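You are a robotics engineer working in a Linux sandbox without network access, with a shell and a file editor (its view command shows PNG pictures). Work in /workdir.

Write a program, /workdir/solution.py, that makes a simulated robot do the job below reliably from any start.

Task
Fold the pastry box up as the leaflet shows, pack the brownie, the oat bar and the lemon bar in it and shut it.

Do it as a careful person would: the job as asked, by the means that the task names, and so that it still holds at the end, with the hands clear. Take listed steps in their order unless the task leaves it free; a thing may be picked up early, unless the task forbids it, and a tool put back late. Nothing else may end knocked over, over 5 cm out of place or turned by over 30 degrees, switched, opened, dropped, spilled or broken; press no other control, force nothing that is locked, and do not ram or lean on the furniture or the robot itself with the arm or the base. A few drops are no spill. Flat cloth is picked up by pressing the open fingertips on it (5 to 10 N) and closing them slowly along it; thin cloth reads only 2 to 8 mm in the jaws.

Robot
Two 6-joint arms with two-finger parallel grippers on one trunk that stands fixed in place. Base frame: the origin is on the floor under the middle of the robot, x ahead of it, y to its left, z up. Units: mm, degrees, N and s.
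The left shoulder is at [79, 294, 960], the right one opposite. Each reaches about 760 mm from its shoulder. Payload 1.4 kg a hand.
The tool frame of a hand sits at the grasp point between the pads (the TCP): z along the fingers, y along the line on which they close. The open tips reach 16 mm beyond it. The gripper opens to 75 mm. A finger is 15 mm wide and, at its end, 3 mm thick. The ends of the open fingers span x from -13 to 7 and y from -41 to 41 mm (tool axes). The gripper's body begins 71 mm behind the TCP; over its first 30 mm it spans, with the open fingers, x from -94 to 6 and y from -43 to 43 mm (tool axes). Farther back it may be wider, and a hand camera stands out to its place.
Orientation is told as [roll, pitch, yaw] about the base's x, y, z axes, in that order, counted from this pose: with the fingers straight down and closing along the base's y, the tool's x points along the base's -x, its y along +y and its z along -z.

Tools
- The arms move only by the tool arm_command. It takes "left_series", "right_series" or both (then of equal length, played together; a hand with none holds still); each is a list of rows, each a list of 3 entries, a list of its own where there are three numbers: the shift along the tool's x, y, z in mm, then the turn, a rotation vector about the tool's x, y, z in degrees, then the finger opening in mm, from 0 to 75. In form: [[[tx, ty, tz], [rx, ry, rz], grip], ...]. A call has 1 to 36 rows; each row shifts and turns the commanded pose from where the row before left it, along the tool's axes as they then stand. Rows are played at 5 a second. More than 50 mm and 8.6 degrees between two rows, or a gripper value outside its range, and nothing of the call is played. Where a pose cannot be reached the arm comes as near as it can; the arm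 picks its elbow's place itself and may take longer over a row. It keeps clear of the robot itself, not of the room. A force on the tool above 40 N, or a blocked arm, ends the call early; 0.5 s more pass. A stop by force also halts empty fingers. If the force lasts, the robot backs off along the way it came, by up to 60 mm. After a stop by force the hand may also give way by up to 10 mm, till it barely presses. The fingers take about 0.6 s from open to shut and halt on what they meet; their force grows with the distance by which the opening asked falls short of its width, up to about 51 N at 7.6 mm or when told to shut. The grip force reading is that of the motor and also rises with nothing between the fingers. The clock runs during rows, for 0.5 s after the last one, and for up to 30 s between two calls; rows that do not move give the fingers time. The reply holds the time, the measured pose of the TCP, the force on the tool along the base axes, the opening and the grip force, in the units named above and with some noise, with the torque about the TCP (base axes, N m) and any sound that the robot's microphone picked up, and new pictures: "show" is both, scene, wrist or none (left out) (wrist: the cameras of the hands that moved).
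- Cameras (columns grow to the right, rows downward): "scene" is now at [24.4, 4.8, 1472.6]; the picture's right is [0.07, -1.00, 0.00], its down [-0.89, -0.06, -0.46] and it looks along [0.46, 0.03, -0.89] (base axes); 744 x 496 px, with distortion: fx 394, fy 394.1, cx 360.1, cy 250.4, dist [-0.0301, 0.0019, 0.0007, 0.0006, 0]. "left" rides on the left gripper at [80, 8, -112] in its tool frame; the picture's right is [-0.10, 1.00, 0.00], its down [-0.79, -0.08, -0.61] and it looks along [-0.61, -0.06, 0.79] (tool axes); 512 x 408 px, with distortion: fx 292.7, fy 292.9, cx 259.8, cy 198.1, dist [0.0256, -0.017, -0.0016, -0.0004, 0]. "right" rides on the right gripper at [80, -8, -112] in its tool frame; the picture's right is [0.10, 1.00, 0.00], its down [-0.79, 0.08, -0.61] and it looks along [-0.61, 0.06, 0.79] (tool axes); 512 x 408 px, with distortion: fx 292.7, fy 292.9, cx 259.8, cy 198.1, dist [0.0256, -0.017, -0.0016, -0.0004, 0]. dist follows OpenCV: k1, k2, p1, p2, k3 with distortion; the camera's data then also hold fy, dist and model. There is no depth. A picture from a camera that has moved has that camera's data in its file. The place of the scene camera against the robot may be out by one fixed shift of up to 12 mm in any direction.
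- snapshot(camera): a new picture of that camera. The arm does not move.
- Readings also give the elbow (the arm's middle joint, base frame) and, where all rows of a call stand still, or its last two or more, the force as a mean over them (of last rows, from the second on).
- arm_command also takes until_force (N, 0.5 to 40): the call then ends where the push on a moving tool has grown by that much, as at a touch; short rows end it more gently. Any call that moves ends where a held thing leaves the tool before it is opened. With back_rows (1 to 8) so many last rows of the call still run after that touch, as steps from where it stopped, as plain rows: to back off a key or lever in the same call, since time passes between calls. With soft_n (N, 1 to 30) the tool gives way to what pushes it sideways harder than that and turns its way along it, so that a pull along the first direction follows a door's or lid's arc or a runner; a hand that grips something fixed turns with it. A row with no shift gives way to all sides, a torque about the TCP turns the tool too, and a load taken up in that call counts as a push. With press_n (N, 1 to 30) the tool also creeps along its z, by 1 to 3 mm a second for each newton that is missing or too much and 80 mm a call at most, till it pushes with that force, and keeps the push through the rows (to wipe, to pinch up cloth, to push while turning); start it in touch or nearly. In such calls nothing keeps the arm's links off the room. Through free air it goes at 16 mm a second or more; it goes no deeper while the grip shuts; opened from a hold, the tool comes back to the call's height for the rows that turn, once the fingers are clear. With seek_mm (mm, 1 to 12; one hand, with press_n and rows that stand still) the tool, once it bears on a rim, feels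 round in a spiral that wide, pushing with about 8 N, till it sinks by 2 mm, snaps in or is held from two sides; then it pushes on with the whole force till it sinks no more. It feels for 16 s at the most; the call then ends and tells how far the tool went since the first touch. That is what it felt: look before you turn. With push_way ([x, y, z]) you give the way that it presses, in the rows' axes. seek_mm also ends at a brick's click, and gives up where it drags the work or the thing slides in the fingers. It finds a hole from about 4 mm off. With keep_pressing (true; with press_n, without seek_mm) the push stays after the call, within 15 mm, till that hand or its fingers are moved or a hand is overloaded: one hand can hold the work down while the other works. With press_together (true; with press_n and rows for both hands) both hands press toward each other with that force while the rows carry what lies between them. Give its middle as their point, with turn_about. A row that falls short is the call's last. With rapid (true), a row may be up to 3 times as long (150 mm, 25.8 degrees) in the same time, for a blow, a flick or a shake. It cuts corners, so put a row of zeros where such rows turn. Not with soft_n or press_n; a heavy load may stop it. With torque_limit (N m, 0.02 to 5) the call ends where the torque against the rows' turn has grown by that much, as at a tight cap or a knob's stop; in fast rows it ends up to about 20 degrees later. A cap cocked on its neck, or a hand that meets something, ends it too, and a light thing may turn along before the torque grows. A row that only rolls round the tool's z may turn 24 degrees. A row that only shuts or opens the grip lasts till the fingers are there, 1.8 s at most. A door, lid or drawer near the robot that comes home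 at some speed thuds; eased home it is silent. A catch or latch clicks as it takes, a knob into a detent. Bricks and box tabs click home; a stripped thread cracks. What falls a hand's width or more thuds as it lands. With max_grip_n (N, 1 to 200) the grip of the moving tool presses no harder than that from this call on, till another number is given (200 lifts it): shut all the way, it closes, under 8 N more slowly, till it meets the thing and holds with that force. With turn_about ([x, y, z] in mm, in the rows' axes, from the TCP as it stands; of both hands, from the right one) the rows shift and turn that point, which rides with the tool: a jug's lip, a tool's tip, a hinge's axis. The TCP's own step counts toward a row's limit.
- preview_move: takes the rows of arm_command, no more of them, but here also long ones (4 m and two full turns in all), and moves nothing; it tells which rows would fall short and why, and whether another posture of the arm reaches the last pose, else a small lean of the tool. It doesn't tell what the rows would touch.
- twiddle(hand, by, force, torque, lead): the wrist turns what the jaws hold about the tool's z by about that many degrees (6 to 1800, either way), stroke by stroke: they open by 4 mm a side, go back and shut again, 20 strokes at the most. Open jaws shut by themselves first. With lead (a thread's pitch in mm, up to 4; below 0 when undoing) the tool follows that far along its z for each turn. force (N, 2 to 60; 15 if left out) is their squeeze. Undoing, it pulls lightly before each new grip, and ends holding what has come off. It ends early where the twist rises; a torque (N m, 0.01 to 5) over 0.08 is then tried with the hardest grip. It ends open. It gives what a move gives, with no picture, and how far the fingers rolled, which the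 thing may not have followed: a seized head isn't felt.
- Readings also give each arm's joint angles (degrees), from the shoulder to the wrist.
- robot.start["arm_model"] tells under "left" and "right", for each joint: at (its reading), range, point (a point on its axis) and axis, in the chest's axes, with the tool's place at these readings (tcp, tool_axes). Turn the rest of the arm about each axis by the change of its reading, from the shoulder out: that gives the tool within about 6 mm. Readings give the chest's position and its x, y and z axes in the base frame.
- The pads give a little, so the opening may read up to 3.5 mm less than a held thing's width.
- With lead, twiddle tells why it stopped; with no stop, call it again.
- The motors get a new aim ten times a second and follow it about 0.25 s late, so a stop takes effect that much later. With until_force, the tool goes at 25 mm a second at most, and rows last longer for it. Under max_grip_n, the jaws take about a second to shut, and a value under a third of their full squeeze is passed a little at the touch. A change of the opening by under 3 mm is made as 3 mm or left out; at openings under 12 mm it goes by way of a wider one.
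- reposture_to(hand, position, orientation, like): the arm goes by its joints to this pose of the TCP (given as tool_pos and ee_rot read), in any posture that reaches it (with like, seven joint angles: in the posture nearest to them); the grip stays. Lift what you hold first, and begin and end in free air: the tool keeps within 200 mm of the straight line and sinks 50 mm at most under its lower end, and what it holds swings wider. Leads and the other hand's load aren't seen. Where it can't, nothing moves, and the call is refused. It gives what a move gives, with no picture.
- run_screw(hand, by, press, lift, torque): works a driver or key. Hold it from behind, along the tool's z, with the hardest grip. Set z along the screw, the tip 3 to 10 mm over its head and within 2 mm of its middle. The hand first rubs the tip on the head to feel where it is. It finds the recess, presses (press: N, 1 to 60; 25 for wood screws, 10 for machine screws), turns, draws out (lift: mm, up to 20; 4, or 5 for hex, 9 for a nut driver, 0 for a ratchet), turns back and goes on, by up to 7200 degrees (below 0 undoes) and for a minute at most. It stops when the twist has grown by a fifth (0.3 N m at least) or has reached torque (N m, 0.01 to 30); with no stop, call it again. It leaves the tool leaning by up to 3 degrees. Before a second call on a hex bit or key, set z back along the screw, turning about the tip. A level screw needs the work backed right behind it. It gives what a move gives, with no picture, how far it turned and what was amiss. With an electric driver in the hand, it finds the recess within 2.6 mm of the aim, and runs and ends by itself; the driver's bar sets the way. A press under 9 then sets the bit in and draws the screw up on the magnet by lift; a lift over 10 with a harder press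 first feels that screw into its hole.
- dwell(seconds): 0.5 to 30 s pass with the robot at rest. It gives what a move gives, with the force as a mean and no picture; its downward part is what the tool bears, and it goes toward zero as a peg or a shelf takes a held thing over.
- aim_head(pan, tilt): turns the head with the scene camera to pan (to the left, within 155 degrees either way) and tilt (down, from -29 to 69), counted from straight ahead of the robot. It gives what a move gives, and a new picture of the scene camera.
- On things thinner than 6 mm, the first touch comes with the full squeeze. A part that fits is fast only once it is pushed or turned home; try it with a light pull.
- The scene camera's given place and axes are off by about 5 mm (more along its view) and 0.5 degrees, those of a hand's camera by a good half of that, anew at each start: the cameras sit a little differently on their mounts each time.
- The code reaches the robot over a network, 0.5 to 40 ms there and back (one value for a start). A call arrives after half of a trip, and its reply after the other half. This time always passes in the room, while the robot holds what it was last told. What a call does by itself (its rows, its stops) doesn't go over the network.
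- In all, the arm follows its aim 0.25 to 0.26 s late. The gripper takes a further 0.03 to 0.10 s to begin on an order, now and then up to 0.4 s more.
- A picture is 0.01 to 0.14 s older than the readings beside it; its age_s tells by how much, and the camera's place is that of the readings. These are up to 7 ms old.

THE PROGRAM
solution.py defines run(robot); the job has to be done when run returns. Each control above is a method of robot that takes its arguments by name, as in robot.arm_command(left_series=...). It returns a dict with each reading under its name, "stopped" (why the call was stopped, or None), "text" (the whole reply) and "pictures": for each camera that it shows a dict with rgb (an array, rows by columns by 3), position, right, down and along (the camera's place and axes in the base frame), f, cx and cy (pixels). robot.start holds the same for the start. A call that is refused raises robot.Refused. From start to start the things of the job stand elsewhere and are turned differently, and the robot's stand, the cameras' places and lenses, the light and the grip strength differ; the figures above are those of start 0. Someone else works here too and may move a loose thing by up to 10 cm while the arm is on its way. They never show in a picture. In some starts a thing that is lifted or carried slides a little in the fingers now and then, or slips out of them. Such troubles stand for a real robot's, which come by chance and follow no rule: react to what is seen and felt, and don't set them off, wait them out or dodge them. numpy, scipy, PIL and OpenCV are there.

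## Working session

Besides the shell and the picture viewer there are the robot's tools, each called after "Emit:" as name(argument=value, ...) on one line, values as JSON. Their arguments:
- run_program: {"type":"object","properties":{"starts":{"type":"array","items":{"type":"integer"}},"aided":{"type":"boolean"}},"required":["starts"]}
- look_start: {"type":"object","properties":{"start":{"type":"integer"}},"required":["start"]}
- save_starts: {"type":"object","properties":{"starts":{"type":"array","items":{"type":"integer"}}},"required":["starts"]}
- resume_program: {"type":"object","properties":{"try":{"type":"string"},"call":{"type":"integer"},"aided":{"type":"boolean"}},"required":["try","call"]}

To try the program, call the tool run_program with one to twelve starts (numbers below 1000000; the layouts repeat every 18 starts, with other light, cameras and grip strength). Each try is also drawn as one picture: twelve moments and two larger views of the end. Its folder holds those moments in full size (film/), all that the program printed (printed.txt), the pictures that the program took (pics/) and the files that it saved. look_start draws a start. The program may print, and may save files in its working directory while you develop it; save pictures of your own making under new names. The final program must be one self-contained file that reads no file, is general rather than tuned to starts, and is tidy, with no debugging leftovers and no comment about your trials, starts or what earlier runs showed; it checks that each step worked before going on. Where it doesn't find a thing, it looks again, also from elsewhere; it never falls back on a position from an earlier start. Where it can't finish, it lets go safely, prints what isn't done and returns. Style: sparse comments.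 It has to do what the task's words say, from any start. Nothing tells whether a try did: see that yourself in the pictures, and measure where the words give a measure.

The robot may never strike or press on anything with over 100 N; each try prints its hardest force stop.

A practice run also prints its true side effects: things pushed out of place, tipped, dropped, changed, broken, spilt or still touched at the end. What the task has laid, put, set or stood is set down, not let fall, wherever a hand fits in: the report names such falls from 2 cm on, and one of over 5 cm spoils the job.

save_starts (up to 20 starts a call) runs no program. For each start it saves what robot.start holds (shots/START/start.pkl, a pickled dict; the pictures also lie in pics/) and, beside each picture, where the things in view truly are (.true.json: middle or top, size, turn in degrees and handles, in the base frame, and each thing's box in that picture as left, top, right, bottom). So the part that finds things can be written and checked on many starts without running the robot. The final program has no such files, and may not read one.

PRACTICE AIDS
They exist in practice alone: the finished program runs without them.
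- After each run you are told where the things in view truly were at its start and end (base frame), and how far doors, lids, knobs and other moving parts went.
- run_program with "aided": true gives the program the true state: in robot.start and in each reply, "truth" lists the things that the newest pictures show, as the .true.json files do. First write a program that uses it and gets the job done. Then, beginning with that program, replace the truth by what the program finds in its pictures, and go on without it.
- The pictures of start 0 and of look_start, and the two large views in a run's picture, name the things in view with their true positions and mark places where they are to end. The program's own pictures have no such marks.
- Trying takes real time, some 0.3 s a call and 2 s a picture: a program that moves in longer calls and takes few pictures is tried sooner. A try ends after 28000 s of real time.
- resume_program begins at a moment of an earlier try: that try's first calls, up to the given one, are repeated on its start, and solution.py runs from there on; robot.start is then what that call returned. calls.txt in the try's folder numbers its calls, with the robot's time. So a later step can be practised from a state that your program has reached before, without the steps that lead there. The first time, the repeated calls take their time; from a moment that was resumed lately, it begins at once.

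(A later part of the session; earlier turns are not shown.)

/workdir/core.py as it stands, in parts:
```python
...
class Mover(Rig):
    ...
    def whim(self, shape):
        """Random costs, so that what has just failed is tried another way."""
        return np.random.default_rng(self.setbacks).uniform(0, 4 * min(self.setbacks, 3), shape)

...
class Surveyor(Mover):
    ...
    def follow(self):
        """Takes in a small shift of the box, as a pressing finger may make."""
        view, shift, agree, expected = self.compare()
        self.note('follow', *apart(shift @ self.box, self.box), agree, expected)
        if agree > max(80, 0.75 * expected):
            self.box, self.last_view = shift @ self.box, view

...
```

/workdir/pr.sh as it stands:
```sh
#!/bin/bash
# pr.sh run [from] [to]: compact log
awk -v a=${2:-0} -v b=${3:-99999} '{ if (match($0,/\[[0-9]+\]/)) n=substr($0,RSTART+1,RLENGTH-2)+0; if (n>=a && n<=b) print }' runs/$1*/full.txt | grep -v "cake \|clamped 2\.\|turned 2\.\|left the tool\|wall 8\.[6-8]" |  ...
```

Emit:
run_program(starts=[18,21,23,27,25,16], aided=true)

```text
start 18: the program ran to its end; ended at 4248 s after 1755 calls; force stops 1, the hardest at 42 N; side effects: none; picture: runs/090_start18/film.png
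truly, at the start (base frame, mm): pastry box middle [336.0, 138.0, 741.0], turned 28.0 degrees; brownie middle [632.0, -76.0, 752.0], turned -35.0 degrees; pastry box inside top [336.0, 139.0, 743.0], turned 28.0 degrees; oat bar middle [499.0, -116.0, 751.0], turned -102.0 degrees; lemon bar middle [603.0, 98.0, 750.0], turned 63.0 degrees; pastry box back wall middle [279.0, 248.0, 741.0], turned to -0.0 degrees (shut 90.0, open 0.0); pastry box right back ear middle [385.0, 301.0, 741.0], turned to 0.0 degrees (shut 90.0, open 0.0); pastry box right side middle [442.0, 193.0, 741.0], turned to 0.0 degrees (shut 90.0, open 0.0); pastry box left back ear middle [174.0, 191.0, 741.0], turned to 0.0 degrees (shut 90.0, open 0.0); pastry box lid middle [224.0, 353.0, 741.0], turned to 0.0 degrees (shut 90.0, open 0.0); pastry box left side middle [231.0, 82.0, 741.0], turned to 0.0 degrees (shut 90.0, open 0.0); pastry box right lid wing middle [318.0, 407.0, 741.0], turned to 0.0 degrees (shut 90.0, open 0.0); pastry box front wall middle [394.0, 27.0, 741.0], turned to -0.0 degrees (shut 90.0, open 0.0); pastry box right front ear middle [499.0, 84.0, 741.0], turned to -0.0 degrees (shut 90.0, open 0.0); pastry box wall top middle [408.0, 0.0, 741.0], turned to -0.0 degrees (shut 90.0, open 0.0); pastry box left front ear middle [288.0, -26.0, 741.0], turned to -0.0 degrees (shut 90.0, open 0.0)
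truly, at the end (base frame, mm): pastry box middle [452.0, -32.0, 742.0], turned 22.0 degrees; brownie middle [632.0, -76.0, 752.0], turned -35.0 degrees; pastry box inside top [451.0, -30.0, 743.0], turned 22.0 degrees; oat bar middle [508.0, -223.0, 751.0], turned -142.0 degrees; lemon bar middle [581.0, -159.0, 750.0], turned 31.0 degrees; pastry box left front ear middle [429.0, -142.0, 769.0], turned to 89.6 degrees (shut 90.0, open 0.0); pastry box wall top middle [487.0, -119.0, 797.0], turned to 86.4 degrees (shut 90.0, open 0.0); pastry box lid flap middle [324.0, 288.0, 815.0], turned to 1.2 degrees (shut 90.0, open 0.0); pastry box inner wall middle [485.0, -115.0, 770.0], turned to 92.9 degrees (shut 90.0, open 0.0); pastry box front wall middle [488.0, -122.0, 769.0], turned to 89.5 degrees (shut 90.0, open 0.0); pastry box left side middle [367.0, -66.0, 769.0], turned to 89.2 degrees (shut 90.0, open 0.0); pastry box right front ear middle [545.0, -95.0, 769.0], turned to 89.6 degrees (shut 90.0, open 0.0); pastry box lid middle [364.0, 188.0, 774.0], turned to 21.1 degrees (shut 90.0, open 0.0); pastry box right lid wing middle [463.0, 232.0, 775.0], turned to 0.3 degrees (shut 90.0, open 0.0); pastry box right side middle [537.0, 2.0, 769.0], turned to 89.2 degrees (shut 90.0, open 0.0); pastry box left back ear middle [358.0, 34.0, 770.0], turned to 84.1 degrees (shut 90.0, open 0.0)
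truly, parts that move: pastry box back wall turns from 90 (shut) to 0 (open) degrees: -0 at the start, -5.6 to 3.6 on the way, -0.5 at the end; pastry box right back ear turns from 90 (shut) to 0 (open) degrees: 0 at the start, -34.8 to 135.1 on the way, 78.1 at the end; pastry box right side turns from 90 (shut) to 0 (open) degrees: 0 at the start, 0 to 149.7 on the way, 89.2 at the end; pastry box left back ear turns from 90 (shut) to 0 (open) degrees: 0 at the start, -29.9 to 145 on the way, 84.1 at the end; pastry box lid turns from 90 (shut) to 0 (open) degrees: 0 at the start, -3.1 to 33 on the way, 21.1 at the end; pastry box left side turns from 90 (shut) to 0 (open) degrees: 0 at the start, 0 to 148.6 on the way, 89.2 at the end; pastry box right lid wing turns from 90 (shut) to 0 (open) degrees: 0 at the start, 0 to 0.6 on the way, 0.3 at the end; pastry box front wall turns from 90 (shut) to 0 (open) degrees: -0 at the start, -0.1 to 93.2 on the way, 89.5 at the end

start 21: the program ran to its end; ended at 1211 s after 529 calls; force stops 0; side effects: none; picture: runs/090_start21/film.png
truly, at the start (base frame, mm): pastry box middle [392.0, 137.0, 741.0], turned 23.0 degrees; brownie middle [585.0, 1.0, 752.0], turned 2.0 degrees; pastry box inside top [392.0, 138.0, 743.0], turned 23.0 degrees; oat bar middle [650.0, 108.0, 751.0], turned 114.0 degrees; lemon bar middle [565.0, -116.0, 750.0], turned 11.0 degrees; pastry box left front ear middle [330.0, -23.0, 741.0], turned to -0.0 degrees (shut 90.0, open 0.0); pastry box inner wall middle [464.0, -35.0, 741.0], turned to -0.0 degrees (shut 90.0, open 0.0); pastry box wall top middle [452.0, -7.0, 741.0], turned to -0.0 degrees (shut 90.0, open 0.0); pastry box front wall middle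 [440.0, 22.0, 741.0], turned to -0.0 degrees (shut 90.0, open 0.0); pastry box left side middle [282.0, 90.0, 741.0], turned to 0.0 degrees (shut 90.0, open 0.0); pastry box left back ear middle [235.0, 203.0, 741.0], turned to 0.0 degrees (shut 90.0, open 0.0); pastry box back wall middle [344.0, 251.0, 741.0], turned to -0.0 degrees (shut 90.0, open 0.0); pastry box left lid wing middle [196.0, 322.0, 741.0], turned to 0.0 degrees (shut 90.0, open 0.0); pastry box lid middle [298.0, 361.0, 741.0], turned to 0.0 degrees (shut 90.0, open 0.0); pastry box right front ear middle [549.0, 70.0, 741.0], turned to -0.0 degrees (shut 90.0, open 0.0); pastry box right back ear middle [455.0, 296.0, 741.0], turned to 0.0 degrees (shut 90.0, open 0.0)
truly, at the end (base frame, mm): pastry box middle [326.0, 147.0, 742.0], turned 19.0 degrees; pastry box inside top [326.0, 149.0, 743.0], turned 19.0 degrees; lemon bar middle [565.0, -116.0, 750.0], turned 11.0 degrees; pastry box right back ear middle [362.0, 259.0, 775.0], turned to 86.7 degrees (shut 90.0, open 0.0); pastry box back wall middle [287.0, 265.0, 742.0], turned to -0.0 degrees (shut 90.0, open 0.0); pastry box lid middle [249.0, 378.0, 741.0], turned to 0.0 degrees (shut 90.0, open 0.0); pastry box right side middle [419.0, 178.0, 768.0], turned to 77.2 degrees (shut 90.0, open 0.0); pastry box left back ear middle [221.0, 224.0, 776.0], turned to 63.0 degrees (shut 90.0, open 0.0); pastry box left lid wing middle [145.0, 347.0, 742.0], turned to 0.4 degrees (shut 90.0, open 0.0); box leaflet middle [547.0, 488.0, 873.0], turned -45.0 degrees; pastry box left side middle [231.0, 115.0, 768.0], turned to 71.7 degrees (shut 90.0, open 0.0); pastry box right front ear middle [421.0, 80.0, 775.0], turned to 89.3 degrees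 (shut 90.0, open 0.0); pastry box inner wall middle [383.0, -23.0, 759.0], turned to 39.0 degrees (shut 90.0, open 0.0); pastry box left front ear middle [287.0, 36.0, 777.0], turned to 89.9 degrees (shut 90.0, open 0.0); pastry box front wall middle [366.0, 29.0, 741.0], turned to -0.0 degrees (shut 90.0, open 0.0); pastry box wall top middle [376.0, 0.0, 742.0], turned to 1.0 degrees (shut 90.0, open 0.0)
truly, parts that move: pastry box left front ear turns from 90 (shut) to 0 (open) degrees: -0 at the start, -34.4 to 151.8 on the way, 89.9 at the end; pastry box inner wall turns from 90 (shut) to 0 (open) degrees: -0 at the start, -0 to 73.4 on the way, 39 at the end; pastry box wall top turns from 90 (shut) to 0 (open) degrees: -0 at the start, -0.8 to 5.9 on the way, 1 at the end; pastry box front wall turns from 90 (shut) to 0 (open) degrees: -0 at the start, -0.1 to 0.1 on the way, -0 at the end; pastry box left side turns from 90 (shut) to 0 (open) degrees: 0 at the start, 0 to 149.7 on the way, 71.7 at the end; pastry box left back ear turns from 90 (shut) to 0 (open) degrees: 0 at the start, -34.9 to 109.3 on the way, 63 at the end; pastry box back wall turns from 90 (shut) to 0 (open) degrees: -0 at the start, -0 to 0.3 on the way, -0 at the end; pastry box left lid wing turns from 90 (shut) to 0 (open) degrees: 0 at the start, 0 to 0.5 on the way, 0.4 at the end

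start 23: the program ran to its end; ended at 1376 s after 611 calls; force stops 3, the hardest at 42 N; side effects: bake box inner is still touched; bake box back is still touched; picture: runs/090_start23/film.png
truly, at the start (base frame, mm): pastry box middle [338.0, 203.0, 741.0], turned 52.0 degrees; brownie middle [517.0, -143.0, 752.0], turned 51.0 degrees; pastry box inside top [337.0, 204.0, 743.0], turned 52.0 degrees; oat bar middle [440.0, -74.0, 751.0], turned -170.0 degrees; lemon bar middle [626.0, 72.0, 750.0], turned 83.0 degrees; pastry box back wall middle [240.0, 279.0, 741.0], turned to -0.0 degrees (shut 90.0, open 0.0); pastry box right side middle [411.0, 297.0, 741.0], turned to 0.0 degrees (shut 90.0, open 0.0); pastry box left side middle [265.0, 108.0, 741.0], turned to 0.0 degrees (shut 90.0, open 0.0); pastry box front wall middle [436.0, 127.0, 741.0], turned to -0.0 degrees (shut 90.0, open 0.0); pastry box right back ear middle [313.0, 372.0, 741.0], turned to 0.0 degrees (shut 90.0, open 0.0); pastry box left back ear middle [168.0, 183.0, 741.0], turned to 0.0 degrees (shut 90.0, open 0.0); pastry box wall top middle [461.0, 108.0, 741.0], turned to -0.0 degrees (shut 90.0, open 0.0); pastry box right front ear middle [508.0, 222.0, 741.0], turned to -0.0 degrees (shut 90.0, open 0.0); pastry box left front ear middle [362.0, 34.0, 741.0], turned to -0.0 degrees (shut 90.0, open 0.0); pastry box inner wall middle [485.0, 90.0, 741.0], turned to -0.0 degrees (shut 90.0, open 0.0); pastry box lid middle [145.0, 351.0, 741.0], turned to 0.0 degrees (shut 90.0, open 0.0)
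truly, at the end (base frame, mm): pastry box middle [335.0, 88.0, 741.0], turned 25.0 degrees; brownie middle [517.0, -143.0, 752.0], turned 51.0 degrees; pastry box inside top [334.0, 89.0, 743.0], turned 25.0 degrees; pastry box right back ear middle [356.0, 201.0, 773.0], turned to 89.4 degrees (shut 90.0, open 0.0); pastry box left front ear middle [309.0, -18.0, 773.0], turned to 107.9 degrees (shut 90.0, open 0.0); pastry box back wall middle [282.0, 200.0, 741.0], turned to 0.0 degrees (shut 90.0, open 0.0); pastry box wall top middle [374.0, 4.0, 800.0], turned to 20.5 degrees (shut 90.0, open 0.0); pastry box inner wall middle [362.0, 30.0, 800.0], turned to 71.1 degrees (shut 90.0, open 0.0); pastry box front wall middle [376.0, 2.0, 769.0], turned to 93.0 degrees (shut 90.0, open 0.0); pastry box left side middle [248.0, 47.0, 769.0], turned to 79.9 degrees (shut 90.0, open 0.0); pastry box left back ear middle [234.0, 144.0, 774.0], turned to 89.3 degrees (shut 90.0, open 0.0); pastry box lid middle [231.0, 308.0, 741.0], turned to -0.0 degrees (shut 90.0, open 0.0); pastry box right side middle [422.0, 129.0, 769.0], turned to 80.6 degrees (shut 90.0, open 0.0); pastry box right lid wing middle [328.0, 357.0, 742.0], turned to 0.1 degrees (shut 90.0, open 0.0); pastry box left lid wing middle [131.0, 265.0, 742.0], turned to 0.1 degrees (shut 90.0, open 0.0); pastry box lid flap middle [183.0, 411.0, 742.0], turned to 0.5 degrees (shut 90.0, open 0.0)
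truly, parts that move: pastry box back wall turns from 90 (shut) to 0 (open) degrees: -0 at the start, -0.4 to 0.9 on the way, 0 at the end; pastry box right side turns from 90 (shut) to 0 (open) degrees: 0 at the start, 0 to 150.6 on the way, 80.6 at the end; pastry box left side turns from 90 (shut) to 0 (open) degrees: 0 at the start, 0 to 149 on the way, 79.9 at the end; pastry box front wall turns from 90 (shut) to 0 (open) degrees: -0 at the start, -0.1 to 94.4 on the way, 93 at the end; pastry box right back ear turns from 90 (shut) to 0 (open) degrees: 0 at the start, -38.7 to 151.6 on the way, 89.4 at the end; pastry box left back ear turns from 90 (shut) to 0 (open) degrees: 0 at the start, -31.7 to 151.1 on the way, 89.3 at the end; pastry box wall top turns from 90 (shut) to 0 (open) degrees: -0 at the start, -2.4 to 20.7 on the way, 20.5 at the end; pastry box right front ear turns from 90 (shut) to 0 (open) degrees: -0 at the start, -38.2 to 151.4 on the way, 89.8 at the end

start 27: the program ran to its end; ended at 1555 s after 653 calls; force stops 0; side effects: none; picture: runs/090_start27/film.png
truly, at the start (base frame, mm): pastry box middle [325.0, 56.0, 741.0], turned 44.0 degrees; brownie middle [555.0, -131.0, 752.0], turned -48.0 degrees; pastry box inside top [324.0, 57.0, 743.0], turned 44.0 degrees; oat bar middle [572.0, 9.0, 751.0], turned -74.0 degrees; lemon bar middle [681.0, 84.0, 750.0], turned 59.0 degrees; pastry box left front ear middle [325.0, -115.0, 741.0], turned to -0.0 degrees (shut 90.0, open 0.0); pastry box left side middle [239.0, -27.0, 741.0], turned to -0.0 degrees (shut 90.0, open 0.0); pastry box front wall middle [411.0, -33.0, 741.0], turned to -0.0 degrees (shut 90.0, open 0.0); pastry box wall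 top middle [433.0, -55.0, 741.0], turned to -0.0 degrees (shut 90.0, open 0.0); pastry box inner wall middle [454.0, -77.0, 741.0], turned to -0.0 degrees (shut 90.0, open 0.0); pastry box back wall middle [238.0, 145.0, 741.0], turned to -0.0 degrees (shut 90.0, open 0.0); pastry box right back ear middle [325.0, 227.0, 741.0], turned to 0.0 degrees (shut 90.0, open 0.0); pastry box right side middle [410.0, 139.0, 741.0], turned to 0.0 degrees (shut 90.0, open 0.0); pastry box lid middle [155.0, 231.0, 741.0], turned to 0.0 degrees (shut 90.0, open 0.0); pastry box right lid wing middle [231.0, 309.0, 741.0], turned to 0.0 degrees (shut 90.0, open 0.0); pastry box right front ear middle [496.0, 51.0, 741.0], turned to -0.0 degrees (shut 90.0, open 0.0)
truly, at the end (base frame, mm): pastry box middle [421.0, -99.0, 741.0], turned 10.0 degrees; brownie middle [381.0, -59.0, 755.0], turned 100.0 degrees; pastry box inside top [420.0, -97.0, 743.0], turned 10.0 degrees; oat bar middle [389.0, -140.0, 754.0], turned 11.0 degrees; lemon bar middle [727.0, 75.0, 750.0], turned 112.0 degrees; pastry box lid flap middle [376.0, 145.0, 928.0], turned to 85.5 degrees (shut 90.0, open 0.0); pastry box left front ear middle [376.0, -202.0, 769.0], turned to 89.6 degrees (shut 90.0, open 0.0); pastry box wall top middle [437.0, -191.0, 797.0], turned to 89.3 degrees (shut 90.0, open 0.0); pastry box lid middle [384.0, 100.0, 843.0], turned to 8.6 degrees (shut 90.0, open 0.0); pastry box left side middle [330.0, -115.0, 769.0], turned to 89.2 degrees (shut 90.0, open 0.0); pastry box left lid wing middle [298.0, 70.0, 861.0], turned to 82.6 degrees (shut 90.0, open 0.0); pastry box front wall middle [438.0, -194.0, 769.0], turned to 89.5 degrees (shut 90.0, open 0.0); pastry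 box right lid wing middle [475.0, 103.0, 861.0], turned to 82.3 degrees (shut 90.0, open 0.0); pastry box left back ear middle [342.0, -18.0, 769.0], turned to 88.7 degrees (shut 90.0, open 0.0); box leaflet middle [541.0, 371.0, 873.0], turned -41.0 degrees; pastry box right side middle [511.0, -82.0, 769.0], turned to 89.8 degrees (shut 90.0, open 0.0)
truly, parts that move: pastry box left front ear turns from 90 (shut) to 0 (open) degrees: -0 at the start, -30.1 to 151.5 on the way, 89.6 at the end; pastry box left side turns from 90 (shut) to 0 (open) degrees: -0 at the start, -0 to 148.7 on the way, 89.2 at the end; pastry box front wall turns from 90 (shut) to 0 (open) degrees: -0 at the start, -0.1 to 92.2 on the way, 89.5 at the end; pastry box wall top turns from 90 (shut) to 0 (open) degrees: -0 at the start, -2.7 to 90.5 on the way, 89.3 at the end; pastry box inner wall turns from 90 (shut) to 0 (open) degrees: -0 at the start, -0 to 126.2 on the way, 90 at the end; pastry box back wall turns from 90 (shut) to 0 (open) degrees: -0 at the start, -2.9 to 90.4 on the way, 38.8 at the end; pastry box right back ear turns from 90 (shut) to 0 (open) degrees: 0 at the start, -31 to 147.2 on the way, 87.2 at the end; pastry box right side turns from 90 (shut) to 0 (open) degrees: 0 at the start, 0 to 148.8 on the way, 89.8 at the end

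start 25: the program ran to its end; ended at 1906 s after 835 calls; force stops 1, the hardest at 40 N; side effects: bake box lid is still touched; picture: runs/090_start25/film.png
truly, at the start (base frame, mm): pastry box middle [448.0, -140.0, 741.0], turned -19.0 degrees; brownie middle [516.0, -426.0, 752.0], turned 151.0 degrees; pastry box inside top [448.0, -138.0, 743.0], turned -19.0 degrees; oat bar middle [296.0, -421.0, 751.0], turned 109.0 degrees; lemon bar middle [653.0, -423.0, 750.0], turned 103.0 degrees; pastry box inner wall middle [388.0, -315.0, 741.0], turned to -0.0 degrees (shut 90.0, open 0.0); pastry box left side middle [335.0, -101.0, 741.0], turned to 0.0 degrees (shut 90.0, open 0.0); pastry box wall top middle [398.0, -287.0, 741.0], turned to -0.0 degrees (shut 90.0, open 0.0); pastry box left back ear middle [374.0, 15.0, 741.0], turned to 0.0 degrees (shut 90.0, open 0.0); pastry box left front ear middle [296.0, -218.0, 741.0], turned to -0.0 degrees (shut 90.0, open 0.0); pastry box front wall middle [408.0, -257.0, 741.0], turned to -0.0 degrees (shut 90.0, open 0.0); pastry box right front ear middle [521.0, -294.0, 741.0], turned to -0.0 degrees (shut 90.0, open 0.0); pastry box back wall middle [487.0, -22.0, 741.0], turned to -0.0 degrees (shut 90.0, open 0.0); pastry box left lid wing middle [424.0, 129.0, 741.0], turned to 0.0 degrees (shut 90.0, open 0.0); pastry box lid middle [526.0, 91.0, 741.0], turned to 0.0 degrees (shut 90.0, open 0.0); pastry box right side middle [560.0, -178.0, 741.0], turned to 0.0 degrees (shut 90.0, open 0.0)
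truly, at the end (base frame, mm): pastry box middle [475.0, -208.0, 741.0], turned 22.0 degrees; pastry box inside top [474.0, -206.0, 743.0], turned 22.0 degrees; oat bar middle [504.0, -191.0, 754.0], turned -156.0 degrees; pastry box lid middle [449.0, -143.0, 881.0], turned to 30.0 degrees (shut 90.0, open 0.0); pastry box lid flap middle [469.0, -195.0, 956.0], turned to 91.1 degrees (shut 90.0, open 0.0); pastry box right lid wing middle [541.0, -129.0, 876.0], turned to 77.5 degrees (shut 90.0, open 0.0); pastry box back wall middle [437.0, -115.0, 769.0], turned to 82.2 degrees (shut 90.0, open 0.0); pastry box right side middle [560.0, -173.0, 769.0], turned to 89.1 degrees (shut 90.0, open 0.0); pastry box wall top middle [510.0, -295.0, 797.0], turned to 88.2 degrees (shut 90.0, open 0.0); pastry box left side middle [389.0, -242.0, 769.0], turned to 89.2 degrees (shut 90.0, open 0.0); pastry box inner wall middle [508.0, -291.0, 770.0], turned to 91.1 degrees (shut 90.0, open 0.0); pastry box front wall middle [511.0, -298.0, 769.0], turned to 89.5 degrees (shut 90.0, open 0.0); box leaflet middle [803.0, -112.0, 873.0], turned -99.0 degrees; lid middle [781.0, -435.0, 856.0], turned -90.0 degrees; takeaway cup middle [780.0, -435.0, 796.0], turned -90.0 degrees
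truly, parts that move: pastry box inner wall turns from 90 (shut) to 0 (open) degrees: -0 at the start, -0 to 125.3 on the way, 91.1 at the end; pastry box left side turns from 90 (shut) to 0 (open) degrees: 0 at the start, 0 to 148.2 on the way, 89.2 at the end; pastry box wall top turns from 90 (shut) to 0 (open) degrees: -0 at the start, -2.6 to 90.2 on the way, 88.2 at the end; pastry box left back ear turns from 90 (shut) to 0 (open) degrees: 0 at the start, -28.1 to 96.9 on the way, 89.9 at the end; pastry box left front ear turns from 90 (shut) to 0 (open) degrees: -0 at the start, -27.8 to 151.9 on the way, 89.6 at the end; pastry box front wall turns from 90 (shut) to 0 (open) degrees: -0 at the start, -0.2 to 91.4 on the way, 89.5 at the end; pastry box right front ear turns from 90 (shut) to 0 (open) degrees: -0 at the start, -32.9 to 146.1 on the way, 89.6 at the end; pastry box back wall turns from 90 (shut) to 0 (open) degrees: -0 at the start, -2.7 to 90.7 on the way, 82.2 at the end

start 16: the program ran to its end; ended at 3749 s after 1545 calls; force stops 1, the hardest at 41 N; side effects: none; picture: runs/090_start16/film.png
truly, at the start (base frame, mm): pastry box middle [409.0, 101.0, 741.0], turned 18.0 degrees; brownie middle [652.0, 145.0, 752.0], turned 91.0 degrees; pastry box inside top [409.0, 103.0, 743.0], turned 18.0 degrees; oat bar middle [557.0, -181.0, 751.0], turned -92.0 degrees; lemon bar middle [674.0, -67.0, 750.0], turned 155.0 degrees; pastry box left back ear middle [258.0, 181.0, 741.0], turned to 0.0 degrees (shut 90.0, open 0.0); pastry box left side middle [296.0, 64.0, 741.0], turned to 0.0 degrees (shut 90.0, open 0.0); pastry box back wall middle [371.0, 219.0, 741.0], turned to -0.0 degrees (shut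 90.0, open 0.0); pastry box left lid wing middle [229.0, 302.0, 741.0], turned to 0.0 degrees (shut 90.0, open 0.0); pastry box lid middle [334.0, 332.0, 741.0], turned to 0.0 degrees (shut 90.0, open 0.0); pastry box left front ear middle [334.0, -52.0, 741.0], turned to -0.0 degrees (shut 90.0, open 0.0); pastry box right back ear middle [484.0, 255.0, 741.0], turned to 0.0 degrees (shut 90.0, open 0.0); pastry box front wall middle [448.0, -17.0, 741.0], turned to -0.0 degrees (shut 90.0, open 0.0); pastry box right side middle [523.0, 138.0, 741.0], turned to 0.0 degrees (shut 90.0, open 0.0); pastry box wall top middle [458.0, -46.0, 741.0], turned to -0.0 degrees (shut 90.0, open 0.0); pastry box right lid wing middle [436.0, 370.0, 741.0], turned to 0.0 degrees (shut 90.0, open 0.0)
truly, at the end (base frame, mm): pastry box middle [520.0, 82.0, 742.0], turned 38.0 degrees; pastry box inside top [519.0, 83.0, 743.0], turned 38.0 degrees; oat bar middle [557.0, -181.0, 751.0], turned -92.0 degrees; lemon bar middle [674.0, -67.0, 750.0], turned 155.0 degrees; pastry box left front ear middle [528.0, -31.0, 769.0], turned to 89.6 degrees (shut 90.0, open 0.0); pastry box lid flap middle [313.0, 347.0, 832.0], turned to 1.0 degrees (shut 90.0, open 0.0); pastry box wall top middle [577.0, 8.0, 797.0], turned to 87.1 degrees (shut 90.0, open 0.0); pastry box inner wall middle [575.0, 11.0, 770.0], turned to 92.1 degrees (shut 90.0, open 0.0); pastry box front wall middle [579.0, 5.0, 769.0], turned to 89.5 degrees (shut 90.0, open 0.0); pastry box left side middle [447.0, 25.0, 769.0], turned to 89.2 degrees (shut 90.0, open 0.0); pastry box right front ear middle [627.0, 46.0, 769.0], turned to 89.6 degrees (shut 90.0, open 0.0); pastry box lid middle [376.0, 266.0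, 782.0], turned to 26.2 degrees (shut 90.0, open 0.0); pastry box right lid wing middle [460.0, 336.0, 783.0], turned to 0.0 degrees (shut 90.0, open 0.0); pastry box right side middle [592.0, 138.0, 769.0], turned to 89.2 degrees (shut 90.0, open 0.0); pastry box left back ear middle [413.0, 118.0, 770.0], turned to 87.2 degrees (shut 90.0, open 0.0); pastry box right back ear middle [509.0, 198.0, 770.0], turned to 78.7 degrees (shut 90.0, open 0.0)
truly, parts that move: pastry box left back ear turns from 90 (shut) to 0 (open) degrees: 0 at the start, -31.4 to 151.1 on the way, 87.2 at the end; pastry box left side turns from 90 (shut) to 0 (open) degrees: 0 at the start, 0 to 148.9 on the way, 89.2 at the end; pastry box back wall turns from 90 (shut) to 0 (open) degrees: -0 at the start, -3.3 to 2.6 on the way, -0.4 at the end; pastry box left lid wing turns from 90 (shut) to 0 (open) degrees: 0 at the start, 0 to 0.7 on the way, 0.4 at the end; pastry box lid turns from 90 (shut) to 0 (open) degrees: 0 at the start, -1.4 to 29.9 on the way, 26.2 at the end; pastry box left front ear turns from 90 (shut) to 0 (open) degrees: -0 at the start, -30.9 to 152 on the way, 89.6 at the end; pastry box right back ear turns from 90 (shut) to 0 (open) degrees: 0 at the start, -34.6 to 136.4 on the way, 78.7 at the end; pastry box front wall turns from 90 (shut) to 0 (open) degrees: -0 at the start, -0.1 to 93.1 on the way, 89.5 at the end
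```

```bash
cd /workdir
./pr.sh 090_start18 | grep -v "rubbed\|sure by\|calibrated\|squeezed" | awk 'NR>22' | head -75 | cut -c1-130
```

```text
[173] slide 61 (345.1 184.3 0 y83.8) 11.5
[201] obs 21/209 err [23.6 3.6 19.9]
[202] obs 170/187 err [ 9.8 -3.1 -0.2]
[202] slide 28 (345.1 184.3 0 y83.8) 11.5
[222] obs 205/210 err [ 8.9 -3.1 0.3]
[222] slide 7 (345.1 184.3 0 y83.8) 13.8
[238] obs 224/226 err [ 9.9 -2.3 -0.1]
[253] obs 229/231 err [ 9.9 -2.3 -0.1]
[270] obs 229/231 err [10. -2.3 -0.1]
[285] obs 230/231 err [ 9.9 -2.3 -0.1]
[285] Fold near side left [ 0. 1. -12.] 13.2
[308] obs 388/407 near side 85>87 (88) err [10.5 -2.1 0.1]
[308] Pinch inner left [-10. -1. 58.] 11.7
[327] pinched 58.0 True 49.3
[335] obs 330/338 inner 30>30 (28) err [ 9.8 -2.6 0.2]
[335] Pinch inner left [-10. -1. 58.] 11.4
[352] pinched 48.0 True 41.8
[358] obs 278/296 inner 42>42 (46) err [ 9.1 -2. 0. ]
[358] Ear far front ear left [ -1. -12. 110. 14.] 9.4
[364] follow 0.3 0.1 109 107
[368] clamped 1.9
[370] turned 1.9
[378] obs 319/327 far front ear 62>62 (63) err [ 9.6 -1. -0.3]
[378] Ear far front ear left [ 1. 0. 152. 0.] 11.4
[382] follow 0.3 0.1 162 162
[397] obs 272/312 far front ear 89>89 (90) err [ 9.8 0.3 -0.8]
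[397] Ear near front ear right [ 1. -24. 152. 0.] 11.8
[402] follow 0.1 0.0 187 190
[417] obs 362/411 near front ear 89>89 (89) err [ 9.9 0.6 -0.9]
[417] Ear far back ear left [ -1. 24. 147. 0.] 1.4
[422] follow 2.5 0.2 135 132
[428] turned 4.0
[436] obs 258/331 far back ear 86>86 (80) err [ 9.8 0.5 -0.4]
[436] place 2 10 16.5 1 (385.3 143.0 0 y23.8)
[436] carry oat bar right (505.3 -116.6 0 y-99.6) (513.2 -221.9 0 y-137.5) [11. -0. 4.5] 0.0
[438] close oat bar (508.1 -117.1 0 y-103.3) [ 2.8 -0.5 0. ] 0.8 1.0 true [ 499. -116.] -102.0
[440] gripped 45.0 5.4
[443] lowered 45.0
[445] slide 58 (385.3 143.0 0 y23.8) 3.8
[454] sure 2.1 0.4 166 161
[470] obs 50/370 err [11.1 -7. -9. ]
[471] obs 293/349 err [ 9. -0.7 -0.1]
[471] slide 13 (385.3 143.0 0 y23.8) 15.0
[487] obs 271/327 err [ 8.8 -0. -0.3]
[487] slide 6 (385.3 143.0 0 y23.8) 15.0
[500] obs 268/323 err [ 8.9 0.1 -0.9]
[500] Ear near back ear left [ 1. 0. 70. 0.] 3.5
[504] follow 0.1 0.0 223 224
[508] clamped 1.9
[510] turned 1.9
[520] obs 375/437 near back ear 37>37 (37) err [ 9.5 -1. -0.1]
[520] Ear near back ear left [ -1. 0. 147. 0.] 1.9
[524] follow 0.0 0.0 274 274
[540] obs 437/503 near back ear 86>86 (86) err [ 9.6 -0.1 -0.2]
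[540] Lift front wall right [ 20. 1. -14.] 14.3
[544] follow 0.1 0.0 240 240
[563] obs 348/411 front 41>44 (44) err [ 9.7 -1.2 -0.1]
[563] place 3 8 25.0 17 (361.4 46.0 0 y0.1)
[563] slide 31 (361.4 46.0 0 y0.1) 15.0
[582] obs 318/376 err [ 9.5 -1.8 -0.6]
[582] slide 11 (361.4 46.0 0 y0.1) 15.0
[598] obs 293/379 err [ 8.7 -2. -1. ]
[598] Lock inner wall right [45. 1. 22.] 25.0
[602] follow 0.1 0.0 226 226
 [607] stopped row 4 (right hand): the force on the tool passed its limit at 42 N (the readings are from after the stop); 
[608] TROUBLE stopped in row 4 (right hand): the force on the tool passed its limit at 42 N (the readings are from after the stop)
[617] obs 293/426 front 51>68 (67) top 31>30 (5) inner 70>72 (50) far front ear 89>89 (90) near front ear 89>89 (89) err [ 11. -18
 off: {'top': '30/5', 'inner': '72/50'}
[617] Lock inner wall right [60. 1. 22.] 25.0
[621] follow 2.3 0.3 305 295
[630] pressed (12, 26) 26.2 
[633] pressed (20, 6) 9.8 
[634] pressed (28, 19) 17.3 
[635] pressed (20, 6) 9.9 
 [636] heard click, click
```

```bash
cd /workdir; cat > pq.sh <<'E'
#!/bin/bash
# pq.sh run [from] [to]: only steps, angles and troubles
./pr.sh "$@" | grep -v "rubbed\|sure by\|calibrated\|squeezed\|follow 0\|follow 1\|clamped 1\|turned 1\|pressed\|wall 9\|lowered\|heard\|HELD" | sed -E 's/ err \[.*//; s/; the commanded.*//; s/\(the readings.*//; s/ 0 y/ y/g' | grep -v "obs [0-9/]*$" | cut -c1-125
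E
chmod +x pq.sh; ./pq.sh 090_start18 636 1000; echo; ./pq.sh 090_start16 | head -70
```

```text
 off: {'far back ear': '90/80'}
[642] Seat front wall left [ 0. -90. 0.] 25.0
[647] seated 8.2 25.5
 off: {'far back ear': '90/80'}
[652] Raise back wall left [ 0. -1. -36.] 25.0
[671] obs 462/555 back 34>9 (0) lid 7>11 (22)
 off: {'back': '9/0', 'lid': '11/22', 'far back ear': '90/80'}
[671] Raise back wall left [ 0. -1. -36.] 25.0
[690] obs 416/552 back 34>11 (0) lid 7>11 (24)
 off: {'back': '11/0', 'lid': '11/24', 'far back ear': '90/80'}
[690] Raise back wall left [ 0. -1. -36.] 25.0
[709] obs 415/551 back 34>12 (0) lid 7>11 (24)
 off: {'back': '12/0', 'lid': '11/24', 'far back ear': '90/80'}
[709] Seat front wall right [ 0. 90. 0.] 25.0
[713] seated 4.6 23.0
 off: {'back': '12/0', 'lid': '11/24', 'far back ear': '90/80'}
[718] Raise back wall left [ 0. -1. -36.] 25.0
[737] obs 393/548 back 34>12 (0) lid 7>11 (25)
 off: {'back': '12/0', 'lid': '11/25', 'far back ear': '90/79'}
[737] Raise back wall left [ 0. -1. -36.] 25.0
[756] obs 392/551 back 34>13 (0) lid 7>10 (25)
 off: {'back': '13/0', 'lid': '10/25', 'far back ear': '90/79'}
[756] Raise back wall left [ 0. -1. -36.] 25.0
[776] obs 391/549 back 34>13 (0) lid 7>10 (26)
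 off: {'back': '13/0', 'lid': '10/26', 'far back ear': '90/79'}
[776] Seat front wall right [ 0. 90. 0.] 25.0
[780] seated 5.0 22.3
 off: {'back': '13/0', 'lid': '10/26', 'far back ear': '90/79'}
[785] Raise back wall left [ 0. -1. -36.] 25.0
[804] obs 370/548 back 34>14 (0) lid 7>10 (26)
 off: {'back': '14/0', 'lid': '10/26', 'far back ear': '90/79'}
[804] Raise back wall left [ 0. -1. -24.] 24.5
[824] obs 428/615 back 34>14 (0) lid 7>10 (27)
 off: {'back': '14/0', 'lid': '10/27', 'far back ear': '90/79'}
[824] Raise back wall left [ 0. -1. -24.] 25.0
[842] obs 379/611 back 34>15 (0) lid 7>6 (27)
 off: {'back': '15/0', 'lid': '6/27', 'far back ear': '90/79'}
[842] Seat front wall right [ 0. 90. 0.] 25.0
[846] seated 6.2 21.6
 off: {'back': '15/0', 'lid': '6/27', 'far back ear': '90/79'}
[851] Raise back wall left [ 0. -1. -24.] 25.0
[870] obs 373/612 back 34>15 (-0) lid 7>5 (28)
 off: {'back': '15/-0', 'lid': '5/28', 'far back ear': '90/79'}
[870] Raise back wall left [ 0. -1. -24.] 25.0
[890] obs 366/606 back 34>17 (-0) lid 7>6 (28)
 off: {'back': '17/-0', 'lid': '6/28', 'far back ear': '90/79'}
[890] Raise back wall left [ 0. -1. -24.] 25.0
[909] obs 396/610 back 34>13 (-0) lid 7>10 (28)
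 off: {'back': '13/-0', 'lid': '10/28', 'far back ear': '90/79'}
[909] Seat front wall right [ 0. 90. 0.] 25.0
[913] seated 4.7 20.9
 off: {'back': '13/-0', 'lid': '10/28', 'far back ear': '90/79'}
[918] Raise back wall left [ 0. -1. -24.] 25.0
[937] obs 388/610 back 34>13 (-0) lid 7>10 (28)
 off: {'back': '13/-0', 'lid': '10/28', 'far back ear': '90/79'}
[937] Raise back wall left [ 0. -1. -24.] 25.0
[956] obs 393/614 back 34>13 (-0) lid 7>10 (28)
 off: {'back': '13/-0', 'lid': '10/28', 'far back ear': '90/79'}
[956] Raise back wall left [ 0. -1. -24.] 25.0
[975] obs 375/615 back 34>15 (-0) lid 7>6 (28)
 off: {'back': '15/-0', 'lid': '6/28', 'far back ear': '90/79'}
[975] Seat front wall right [ 0. 90. 0.] 25.0
[979] seated 4.5 20.5
 off: {'back': '15/-0', 'lid': '6/28', 'far back ear': '90/79'}
[984] Raise back wall left [ 0. -1. -24.] 25.0

[54] Pinch far side left [-30. -1. 58.] 25.0
[67] pinched 27.0 False 47.5
[73] obs 403/445 far side 8>7 (6)
[73] Pinch far side left [-30. -1. 58.] 25.0
[92] pinched 58.0 True 50.8
[100] obs 391/442 far side 34>34 (36)
[100] Fold far side left [-30. -1. 0.] 25.0
[120] obs 419/487 far side 85>89 (88)
[120] Pinch near side left [60. 1. 48.] 23.3
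[130] pinched 23.0 False 48.6
[136] obs 403/454 near side 5>5 (4)
[136] Pinch near side left [60. 1. 48.] 24.7
[153] pinched 48.0 True 51.1
[161] obs 382/442 near side 27>23 (26)
[161] Pinch near side left [60. 1. 48.] 25.0
[180] pinched 48.0 True 46.4
[188] obs 377/439 near side 38>35 (41)
[188] place 5 15 10.5 4 (354.3 175.0 y83.8)
[188] carry brownie left (648.3 143.0 y11.7) (200.5 611.5 y74.4) [-9.5 0. 5. ] 33.0
[190] close brownie (657.6 144.8 y-0.5) [9.3 1.8 0. ] 0.5 1.0 true [652. 145.] 91.0
[190] carry brownie left (657.6 144.8 y-0.5) (200.5 611.5 y74.4) [3.3 0. 4.5] 41.0
[192] close brownie (665.4 146.2 y0.5) [7.8 1.4 0. ] 0.4 1.0 true [652. 145.] 91.0
[192] TROUBLE the brownie has been moved
[195] place 5 15 10.4 3 (354.2 207.0 y79.8)
[195] carry brownie left (647.7 144.2 y9.2) (200.5 611.5 y74.4) [-9.5 0. 5. ] 33.0
[197] close brownie (671.7 149.5 y13.5) [24.1 5.3 0. ] 0.5 1.0 true [652. 145.] 91.0
[197] carry brownie left (671.7 149.5 y13.5) (200.5 611.5 y74.4) [3.3 0. 4.5] 41.0
[199] close brownie (675.7 147.6 y3.8) [ 3.9 -1.9 0. ] 0.4 1.0 true [652. 145.] 91.0
[201] gripped 51.1 2.3
[204] gripped 47.2 7.1
[209] slide 58 (354.2 207.0 y79.8) 12.5
[235] slide 34 (354.2 207.0 y79.8) 11.5
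[283] Fold near side left [-60. 1. -12.] 11.6
[304] obs 374/388 near side 85>86 (88)
[304] Pinch inner left [-10. -1. 58.] 13.5
[323] pinched 58.0 True 49.3
[332] obs 335/345 inner 30>29 (28)
[332] Pinch inner left [10. 1. 58.] 14.0
[339] pinched 11.0 False 42.1
[343] obs 303/313 inner 29>30 (30)
[343] gone brownie (195.2 590.9 y69.0) 0.6 1.0
[343] Pinch inner left [20. 1. 58.] 14.6
[350] pinched 7.0 False 32.0
[354] obs 315/322 inner 30>30 (30)
[354] Pinch inner left [10. 1. 58.] 13.6
[362] pinched 11.0 False 31.7
[366] obs 304/313 inner 30>31 (31)
[366] Pinch inner left [10. 1. 58.] 13.4
[375] pinched 15.0 False 32.8
[379] obs 297/306 inner 31>34 (33)
[379] Ear far front ear left [ -1. 0. 110. 0.] 10.0
[398] obs 273/336 far front ear 62>62 (63)
[398] Ear far front ear left [ 1. 0. 152. 0.] 12.0
[417] obs 236/323 far front ear 89>89 (88)
 off: {'far side': '89/80'}
[417] Ear near front ear right [ 1. -24. 152. 0.] 12.5
[438] obs 382/475 near front ear 89>89 (90)
 off: {'far side': '89/80'}
[438] Ear far back ear left [ -1. 24. 147. 0.] 12.7
[449] turned 4.0
[457] obs 286/363 far back ear 86>86 (80)
 off: {'far side': '89/79'}
[457] place 5 10 20.3 2 (386.0 65.1 y15.0)
[457] slide 39 (388.3 101.7 y37.9) 6.5
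[478] slide 30 (386.0 65.1 y15.0) 15.0
[495] slide 12 (386.0 65.1 y15.0) 15.0
[512] slide 7 (386.0 65.1 y15.0) 15.0
 off: {'far side': '89/79'}
[527] Ear near back ear left [ 1. 0. 70. 0.] 25.0
[547] obs 374/471 near back ear 37>37 (36)
```

```bash
cd /workdir; ./pq.sh 090_start21 | grep -v "^ off" | tail -42; echo; ./pq.sh 090_start23 500 | grep -v "^ off"| tail -32
```

```text
[168] pinched 47.0 False 45.2
[174] obs 338/397 near side 35>38 (37)
[174] place 5 15 13.3 4 (354.3 193.9 y73.4)
[174] carry oat bar left (642.7 104.6 y-71.4) (130.6 612.4 y44.1) [-24.5 0. 5. ] 44.0
[176] close oat bar (644.3 94.0 y-67.0) [ 1.6 -10.6 0. ] 0.8 1.0 true [650. 108.] 114.0
[178] gripped 44.9 6.1
[184] slide 65 (354.3 193.9 y73.4) 12.5
[209] carry brownie right (574.6 -3.3 y1.0) (644.9 -125.6 y14.1) [0.5 0. 4.5] 33.0
[211] close brownie (580.6 -3.3 y3.3) [ 6.1 -0. 0. ] 0.7 1.0 true [585. 1.] 2.0
[213] gripped 51.7 2.3
[214] gripped 48.6 4.8
[220] slide 16 (354.3 193.9 y73.4) 12.5
[283] Fold near side left [ 0. 1. -24.] 10.2
[310] obs 360/419 near side 85>85 (88)
[310] Pinch inner left [-10. -1. 58.] 12.3
[329] pinched 58.0 True 49.3
[337] obs 345/350 inner 30>29 (29)
[337] Pinch inner left [-10. -1. 58.] 12.7
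[356] pinched 27.0 False 32.6
[362] obs 320/344 inner 29>30 (40)
[362] Pinch inner left [-10. -1. 58.] 13.2
[370] pinched 11.0 False 33.4
[376] obs 330/353 inner 30>35 (40)
[376] Ear far front ear left [ -1. -12. 90. 0.] 14.3
[395] obs 346/353 far front ear 50>50 (50)
[395] Ear far front ear left [ 1. 0. 152. 0.] 12.5
[414] obs 297/330 far front ear 89>89 (90)
[414] Ear near front ear right [ 1. -24. 152. 0.] 15.4
[435] obs 403/448 near front ear 89>89 (90)
[435] Ear far back ear left [ -1. 12. 147. 0.] 15.3
[454] obs 337/357 far back ear 86>86 (87)
[454] Ear near back ear left [ 1. 0. 110. 0.] 5.7
[474] obs 349/356 near back ear 62>62 (63)
[474] place 4 10 14.1 8 (321.1 141.7 y12.2)
[474] slide 48 (321.1 141.7 y12.2) 8.1
[497] slide 17 (321.1 141.7 y12.2) 15.0
[516] TROUBLE lost sight of the box
[520] TROUBLE lost sight of the box
[524] TROUBLE lost sight of the box
[528] TROUBLE lost sight of the box
GAVE UP enough
final {'front': 0, 'top': 1, 'inner': 39, 'back': 0, 'lid': 0, 'flap': 0, 'near side': 72, 'near front ear': 90, 'near back e

[518] obs 477/591 near back ear 89>89 (90)
[518] place 3 9 25.0 15 (336.8 77.8 y21.9)
[518] slide 28 (380.0 109.6 y33.0) 12.5
[539] slide 22 (336.8 77.8 y21.9) 15.0
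[560] Lift front wall right [0. 1. 0.] 25.0
[564] follow 5.0 0.0 215 209
[582] obs 341/429 front 41>47 (49)
[582] Lock inner wall right [72. 1. 18.] 25.0
 [590] stopped row 6 (right hand): the force on the tool passed its limit at 42 N 
[591] TROUBLE stopped in row 6 (right hand): the force on the tool passed its limit at 42 N 
[601] obs 309/389 front 47>54 (53) top 0>3 (6) inner 32>31 (30) far front ear 89>89 (90) near front ear 89>89 (90)
[601] Lock inner wall right [72. 1. 18.] 25.0
 [609] stopped row 12 (right hand): the force on the tool passed its limit at 41 N 
[610] TROUBLE stopped in row 12 (right hand): the force on the tool passed its limit at 41 N 
GAVE UP enough
final {'front': 93, 'top': 20, 'inner': 71, 'back': 0, 'lid': 0, 'flap': 0, 'near side': 80, 'near front ear': 108, 'near bac
```

```bash
cd /workdir; ./pq.sh 090_start27 400 | tail -42; echo; ./pq.sh 090_start25 330 | tail -72
```

```text
[472] seated 4.0 21.8
[477] place 3 6 25.0 33 (416.4 -101.3 y10.0)
[477] drag right 26 26 (416.4 -101.3 y10.0)
[485] Raise back wall left [ 0. -1. 0.] 23.2
[503] obs 327/533 back 34>38 (37) lid 7>9 (8)
[503] Wing near wing left [ 12. 12. 150.] 6.8
[524] obs 563/648 near wing 85>84 (83) back 38>37 (38)
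 off: {'top': '90/81'}
[524] Seat front wall right [ 0. 90. 0.] 17.5
[529] seated 3.7 20.5
[534] Wing far wing left [ 12. 0. 150.] 2.1
[554] obs 550/689 far wing 85>84 (82) back 37>36 (37)
[554] Flap flap left [-30. -1. -12. 0.] 1.8
 [564] the left forearm leant on something, up to 7 N 
 [565] the left forearm leant on something, up to 7 N 
 [566] the left forearm leant on something, up to 7 N 
[575] obs 549/608 back 5>-1 (0) flap 88>87 (86)
[575] Raise back wall left [ 0. -1. -12.] 25.0
[592] obs 488/650 back 34>41 (39) lid 7>6 (9)
[592] Seat front wall right [ 0. 90. 0.] 17.8
[597] seated 4.3 20.5
[602] carry oat bar left (592.0 121.2 y-42.6) (393.3 -142.2 3 y10.3) [0.5 0. 4.5] 33.0
[605] close oat bar (589.9 119.0 y-41.2) [-2.1 -2.2 0. ] 0.8 1.0 true [585. 124.] -42.0
[607] gripped 44.9 6.0
[615] carry brownie right (557.3 -270.9 y-42.6) (378.7 -53.4 3 y100.4) [0.5 0. 4.5] 33.0
[617] close brownie (557.9 -272.2 y-41.7) [ 0.6 -1.3 0. ] 0.8 1.0 true [ 557. -265.] -42.0
[619] gripped 51.3 1.9
[622] gripped 47.3 5.7
[630] turn lemon bar left (686.9 81.7 y59.3) (702.5 79.5 y-75.7) -31.4
[632] close lemon bar (686.0 78.1 y56.1) [-0.9 -3.6 0. ] 0.5 1.0 true [681. 84.] 59.0
[634] turn lemon bar left (701.4 75.0 y-78.9) (710.9 79.7 y-48.9) -21.7
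[636] close lemon bar (714.9 71.9 y-90.0) [13.6 -3.1 0. ] 0.4 1.0 true [709. 74.] 90.0
[636] TROUBLE the lemon bar has been moved
[640] turn lemon bar left (714.1 70.6 y-91.7) (724.4 73.1 y-61.7) -42.6
[642] close lemon bar (719.3 67.3 y-96.0) [ 5.3 -3.3 0. ] 0.4 1.0 true [709. 74.] 90.0
[642] TROUBLE the lemon bar has been moved
[646] turn lemon bar left (713.9 71.9 y-91.7) (724.2 74.4 y-61.7) -40.8
[648] close lemon bar (716.2 68.2 y-96.0) [ 2.3 -3.7 0. ] 0.4 1.0 true [709. 74.] 90.0
[650] TROUBLE cannot reach the lemon bar
[652] TROUBLE cannot reach the lemon bar
GAVE UP enough
final {'front': 90, 'top': 89, 'inner': 90, 'back': 39, 'lid': 9, 'flap': 86, 'near side': 89, 'near front ear': 90, 'near ba

[469] place 7 10 25.0 12 (434.8 -126.1 y18.2)
[469] slide 45 (434.8 -126.1 y18.2) 15.0
[493] Ear near back ear right [ -1. -12. 152. 0.] 16.1
[512] obs 388/492 near back ear 89>89 (90)
[512] Lift front wall right [0. 1. 0.] 24.6
[534] obs 342/482 front 41>47 (48)
[534] Lock inner wall right [45. 1. 22.] 25.0
 off: {'top': '90/81'}
[558] Seat front wall right [ 0. 90. 0.] 25.0
[562] seated 4.9 21.1
[567] Raise back wall left [ 0. -1. 0.] 25.0
[584] obs 488/560 back 34>38 (38) lid 7>9 (9)
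[584] Wing near wing left [ 12. 0. 150.] 25.0
[605] obs 643/649 near wing 85>81 (83) back 38>37 (38)
[605] Wing far wing left [ 0. 0. 150.] 25.0
[623] obs 645/801 far wing 85>82 (82) back 37>33 (38)
 off: {'top': '90/81'}
[623] Seat front wall right [ 0. 90. 0.] 25.0
[628] seated 5.6 20.9
[633] place 3 3 18.2 45 (480.9 -166.6 y-7.4)
[633] drag right 28 28 (480.9 -166.6 y-7.4)
[643] Flap flap left [-30. -1. -24. 0.] 18.2
[649] sure 2.0 0.1 428 422
[666] obs 687/691 back 5>-0 (-0) flap 88>86 (86)
[666] Raise back wall left [ 0. -1. -12.] 25.0
[685] obs 526/704 back 34>39 (39) lid 7>9 (9)
[685] Seat front wall right [ 0. 90. 0.] 25.0
[689] seated 5.3 20.8
[694] carry oat bar right (299.6 -413.0 y-70.0) (511.1 -203.2 3 y-6.2) [-6.8 0. 4.5] 12.0
[696] close oat bar (303.6 -422.2 y-71.2) [ 3.9 -9.3 0. ] 0.9 1.0 true [ 296. -421.] 109.0
[698] gripped 44.8 5.7
[706] carry brownie right (522.6 -424.0 y-32.9) (437.5 -120.2 3 y-6.4) [-11. 0. 4.5] 0.0
[708] close brownie (523.0 -425.0 y-28.2) [ 0.3 -1. 0. ] 0.9 1.0 true [ 516. -426.] 151.0
[710] gripped 48.0 3.3
[716] carry lemon bar right (665.5 -422.9 y-77.8) (574.0 -371.0 y60.0) [-19.4 1.2 9. ] 55.0
[718] close lemon bar (659.9 -423.0 y-76.9) [-5.5 -0. 0. ] 0.8 1.0 true [ 653. -423.] 103.0
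[720] gripped 39.2 2.8
[726] carry lemon bar right (574.0 -371.0 y60.0) (526.7 -126.8 3 y-6.5) [-6.8 0. 4.5] 12.0
[728] close lemon bar (571.4 -363.6 y74.2) [-2.6 7.4 0. ] 0.8 1.0 true [ 564. -366.] -106.0
[728] carry lemon bar right (571.4 -363.6 y74.2) (526.7 -126.8 3 y173.5) [ 6.8 -0. 4.5] 12.0
[731] close lemon bar (571.5 -365.5 y74.7) [ 0.1 -1.9 0. ] 0.8 1.0 true [ 564. -366.] -106.0
[733] gripped 39.0 3.7
[739] Close lid left [ 0. -1. -24.] 24.6
[752] closing 81.4 42.3
[757] obs 140/614 lid 9>9 (19) back 39>39 (41)
[758] obs 466/493 lid 9>20 (19) back 39>40 (41)
[758] gone lemon bar (535.2 -200.4 3 y177.0) 0.7 1.0
[758] Close lid left [-40. -1. -48.] 24.6
[770] closing 81.4 10.0
[775] obs 131/682 lid 20>20 (19) back 40>40 (42)
[776] obs 431/476 lid 20>21 (19) back 40>40 (42)
[776] place 1 1 25.0 66 (436.4 -135.1 y41.7)
[776] drag right 58 58 (436.4 -135.1 y41.7)
[785] gone brownie (370.8 -131.1 3 y37.9) 0.4 1.0
[786] gone oat bar (473.3 -130.4 3 y43.1) 0.6 1.0
[795] TROUBLE cannot find the brownie
[801] Seat front wall right [ 0. -90. 0.] 25.0
[805] seated 6.3 23.7
[809] Close lid left [40. -1. 12.] 25.0
[821] closing 81.4 44.7
[825] obs 12/561 lid 21>37 (30) back 40>40 (82)
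[826] obs 177/383 lid 21>37 (30) back 40>44 (82)
[829] obs 186/451 lid 21>26 (30) back 40>41 (82)
[830] obs 186/452 lid 21>26 (30) back 40>41 (82)
[830] TROUBLE lost sight of the box
[831] obs 13/460 lid 21>37 (30) flap 86>86 (91) near wing 81>81 (84) far wing 82>82 (78)
[832] obs 178/404 lid 21>45 (30) flap 86>86 (91) near wing 81>81 (84) far wing 82>82 (78)
[833] obs 155/397 lid 21>27 (30) flap 86>86 (91) near wing 81>76 (84) far wing 82>74 (78)
[834] obs 176/404 lid 21>45 (30) flap 86>86 (91) near wing 81>81 (84) far wing 82>82 (78)
[834] TROUBLE lost sight of the box
GAVE UP enough
final {'front': 90, 'top': 88, 'inner': 91, 'back': 82, 'lid': 30, 'flap': 91, 'near side': 89, 'near front ear': 90, 'near b
```

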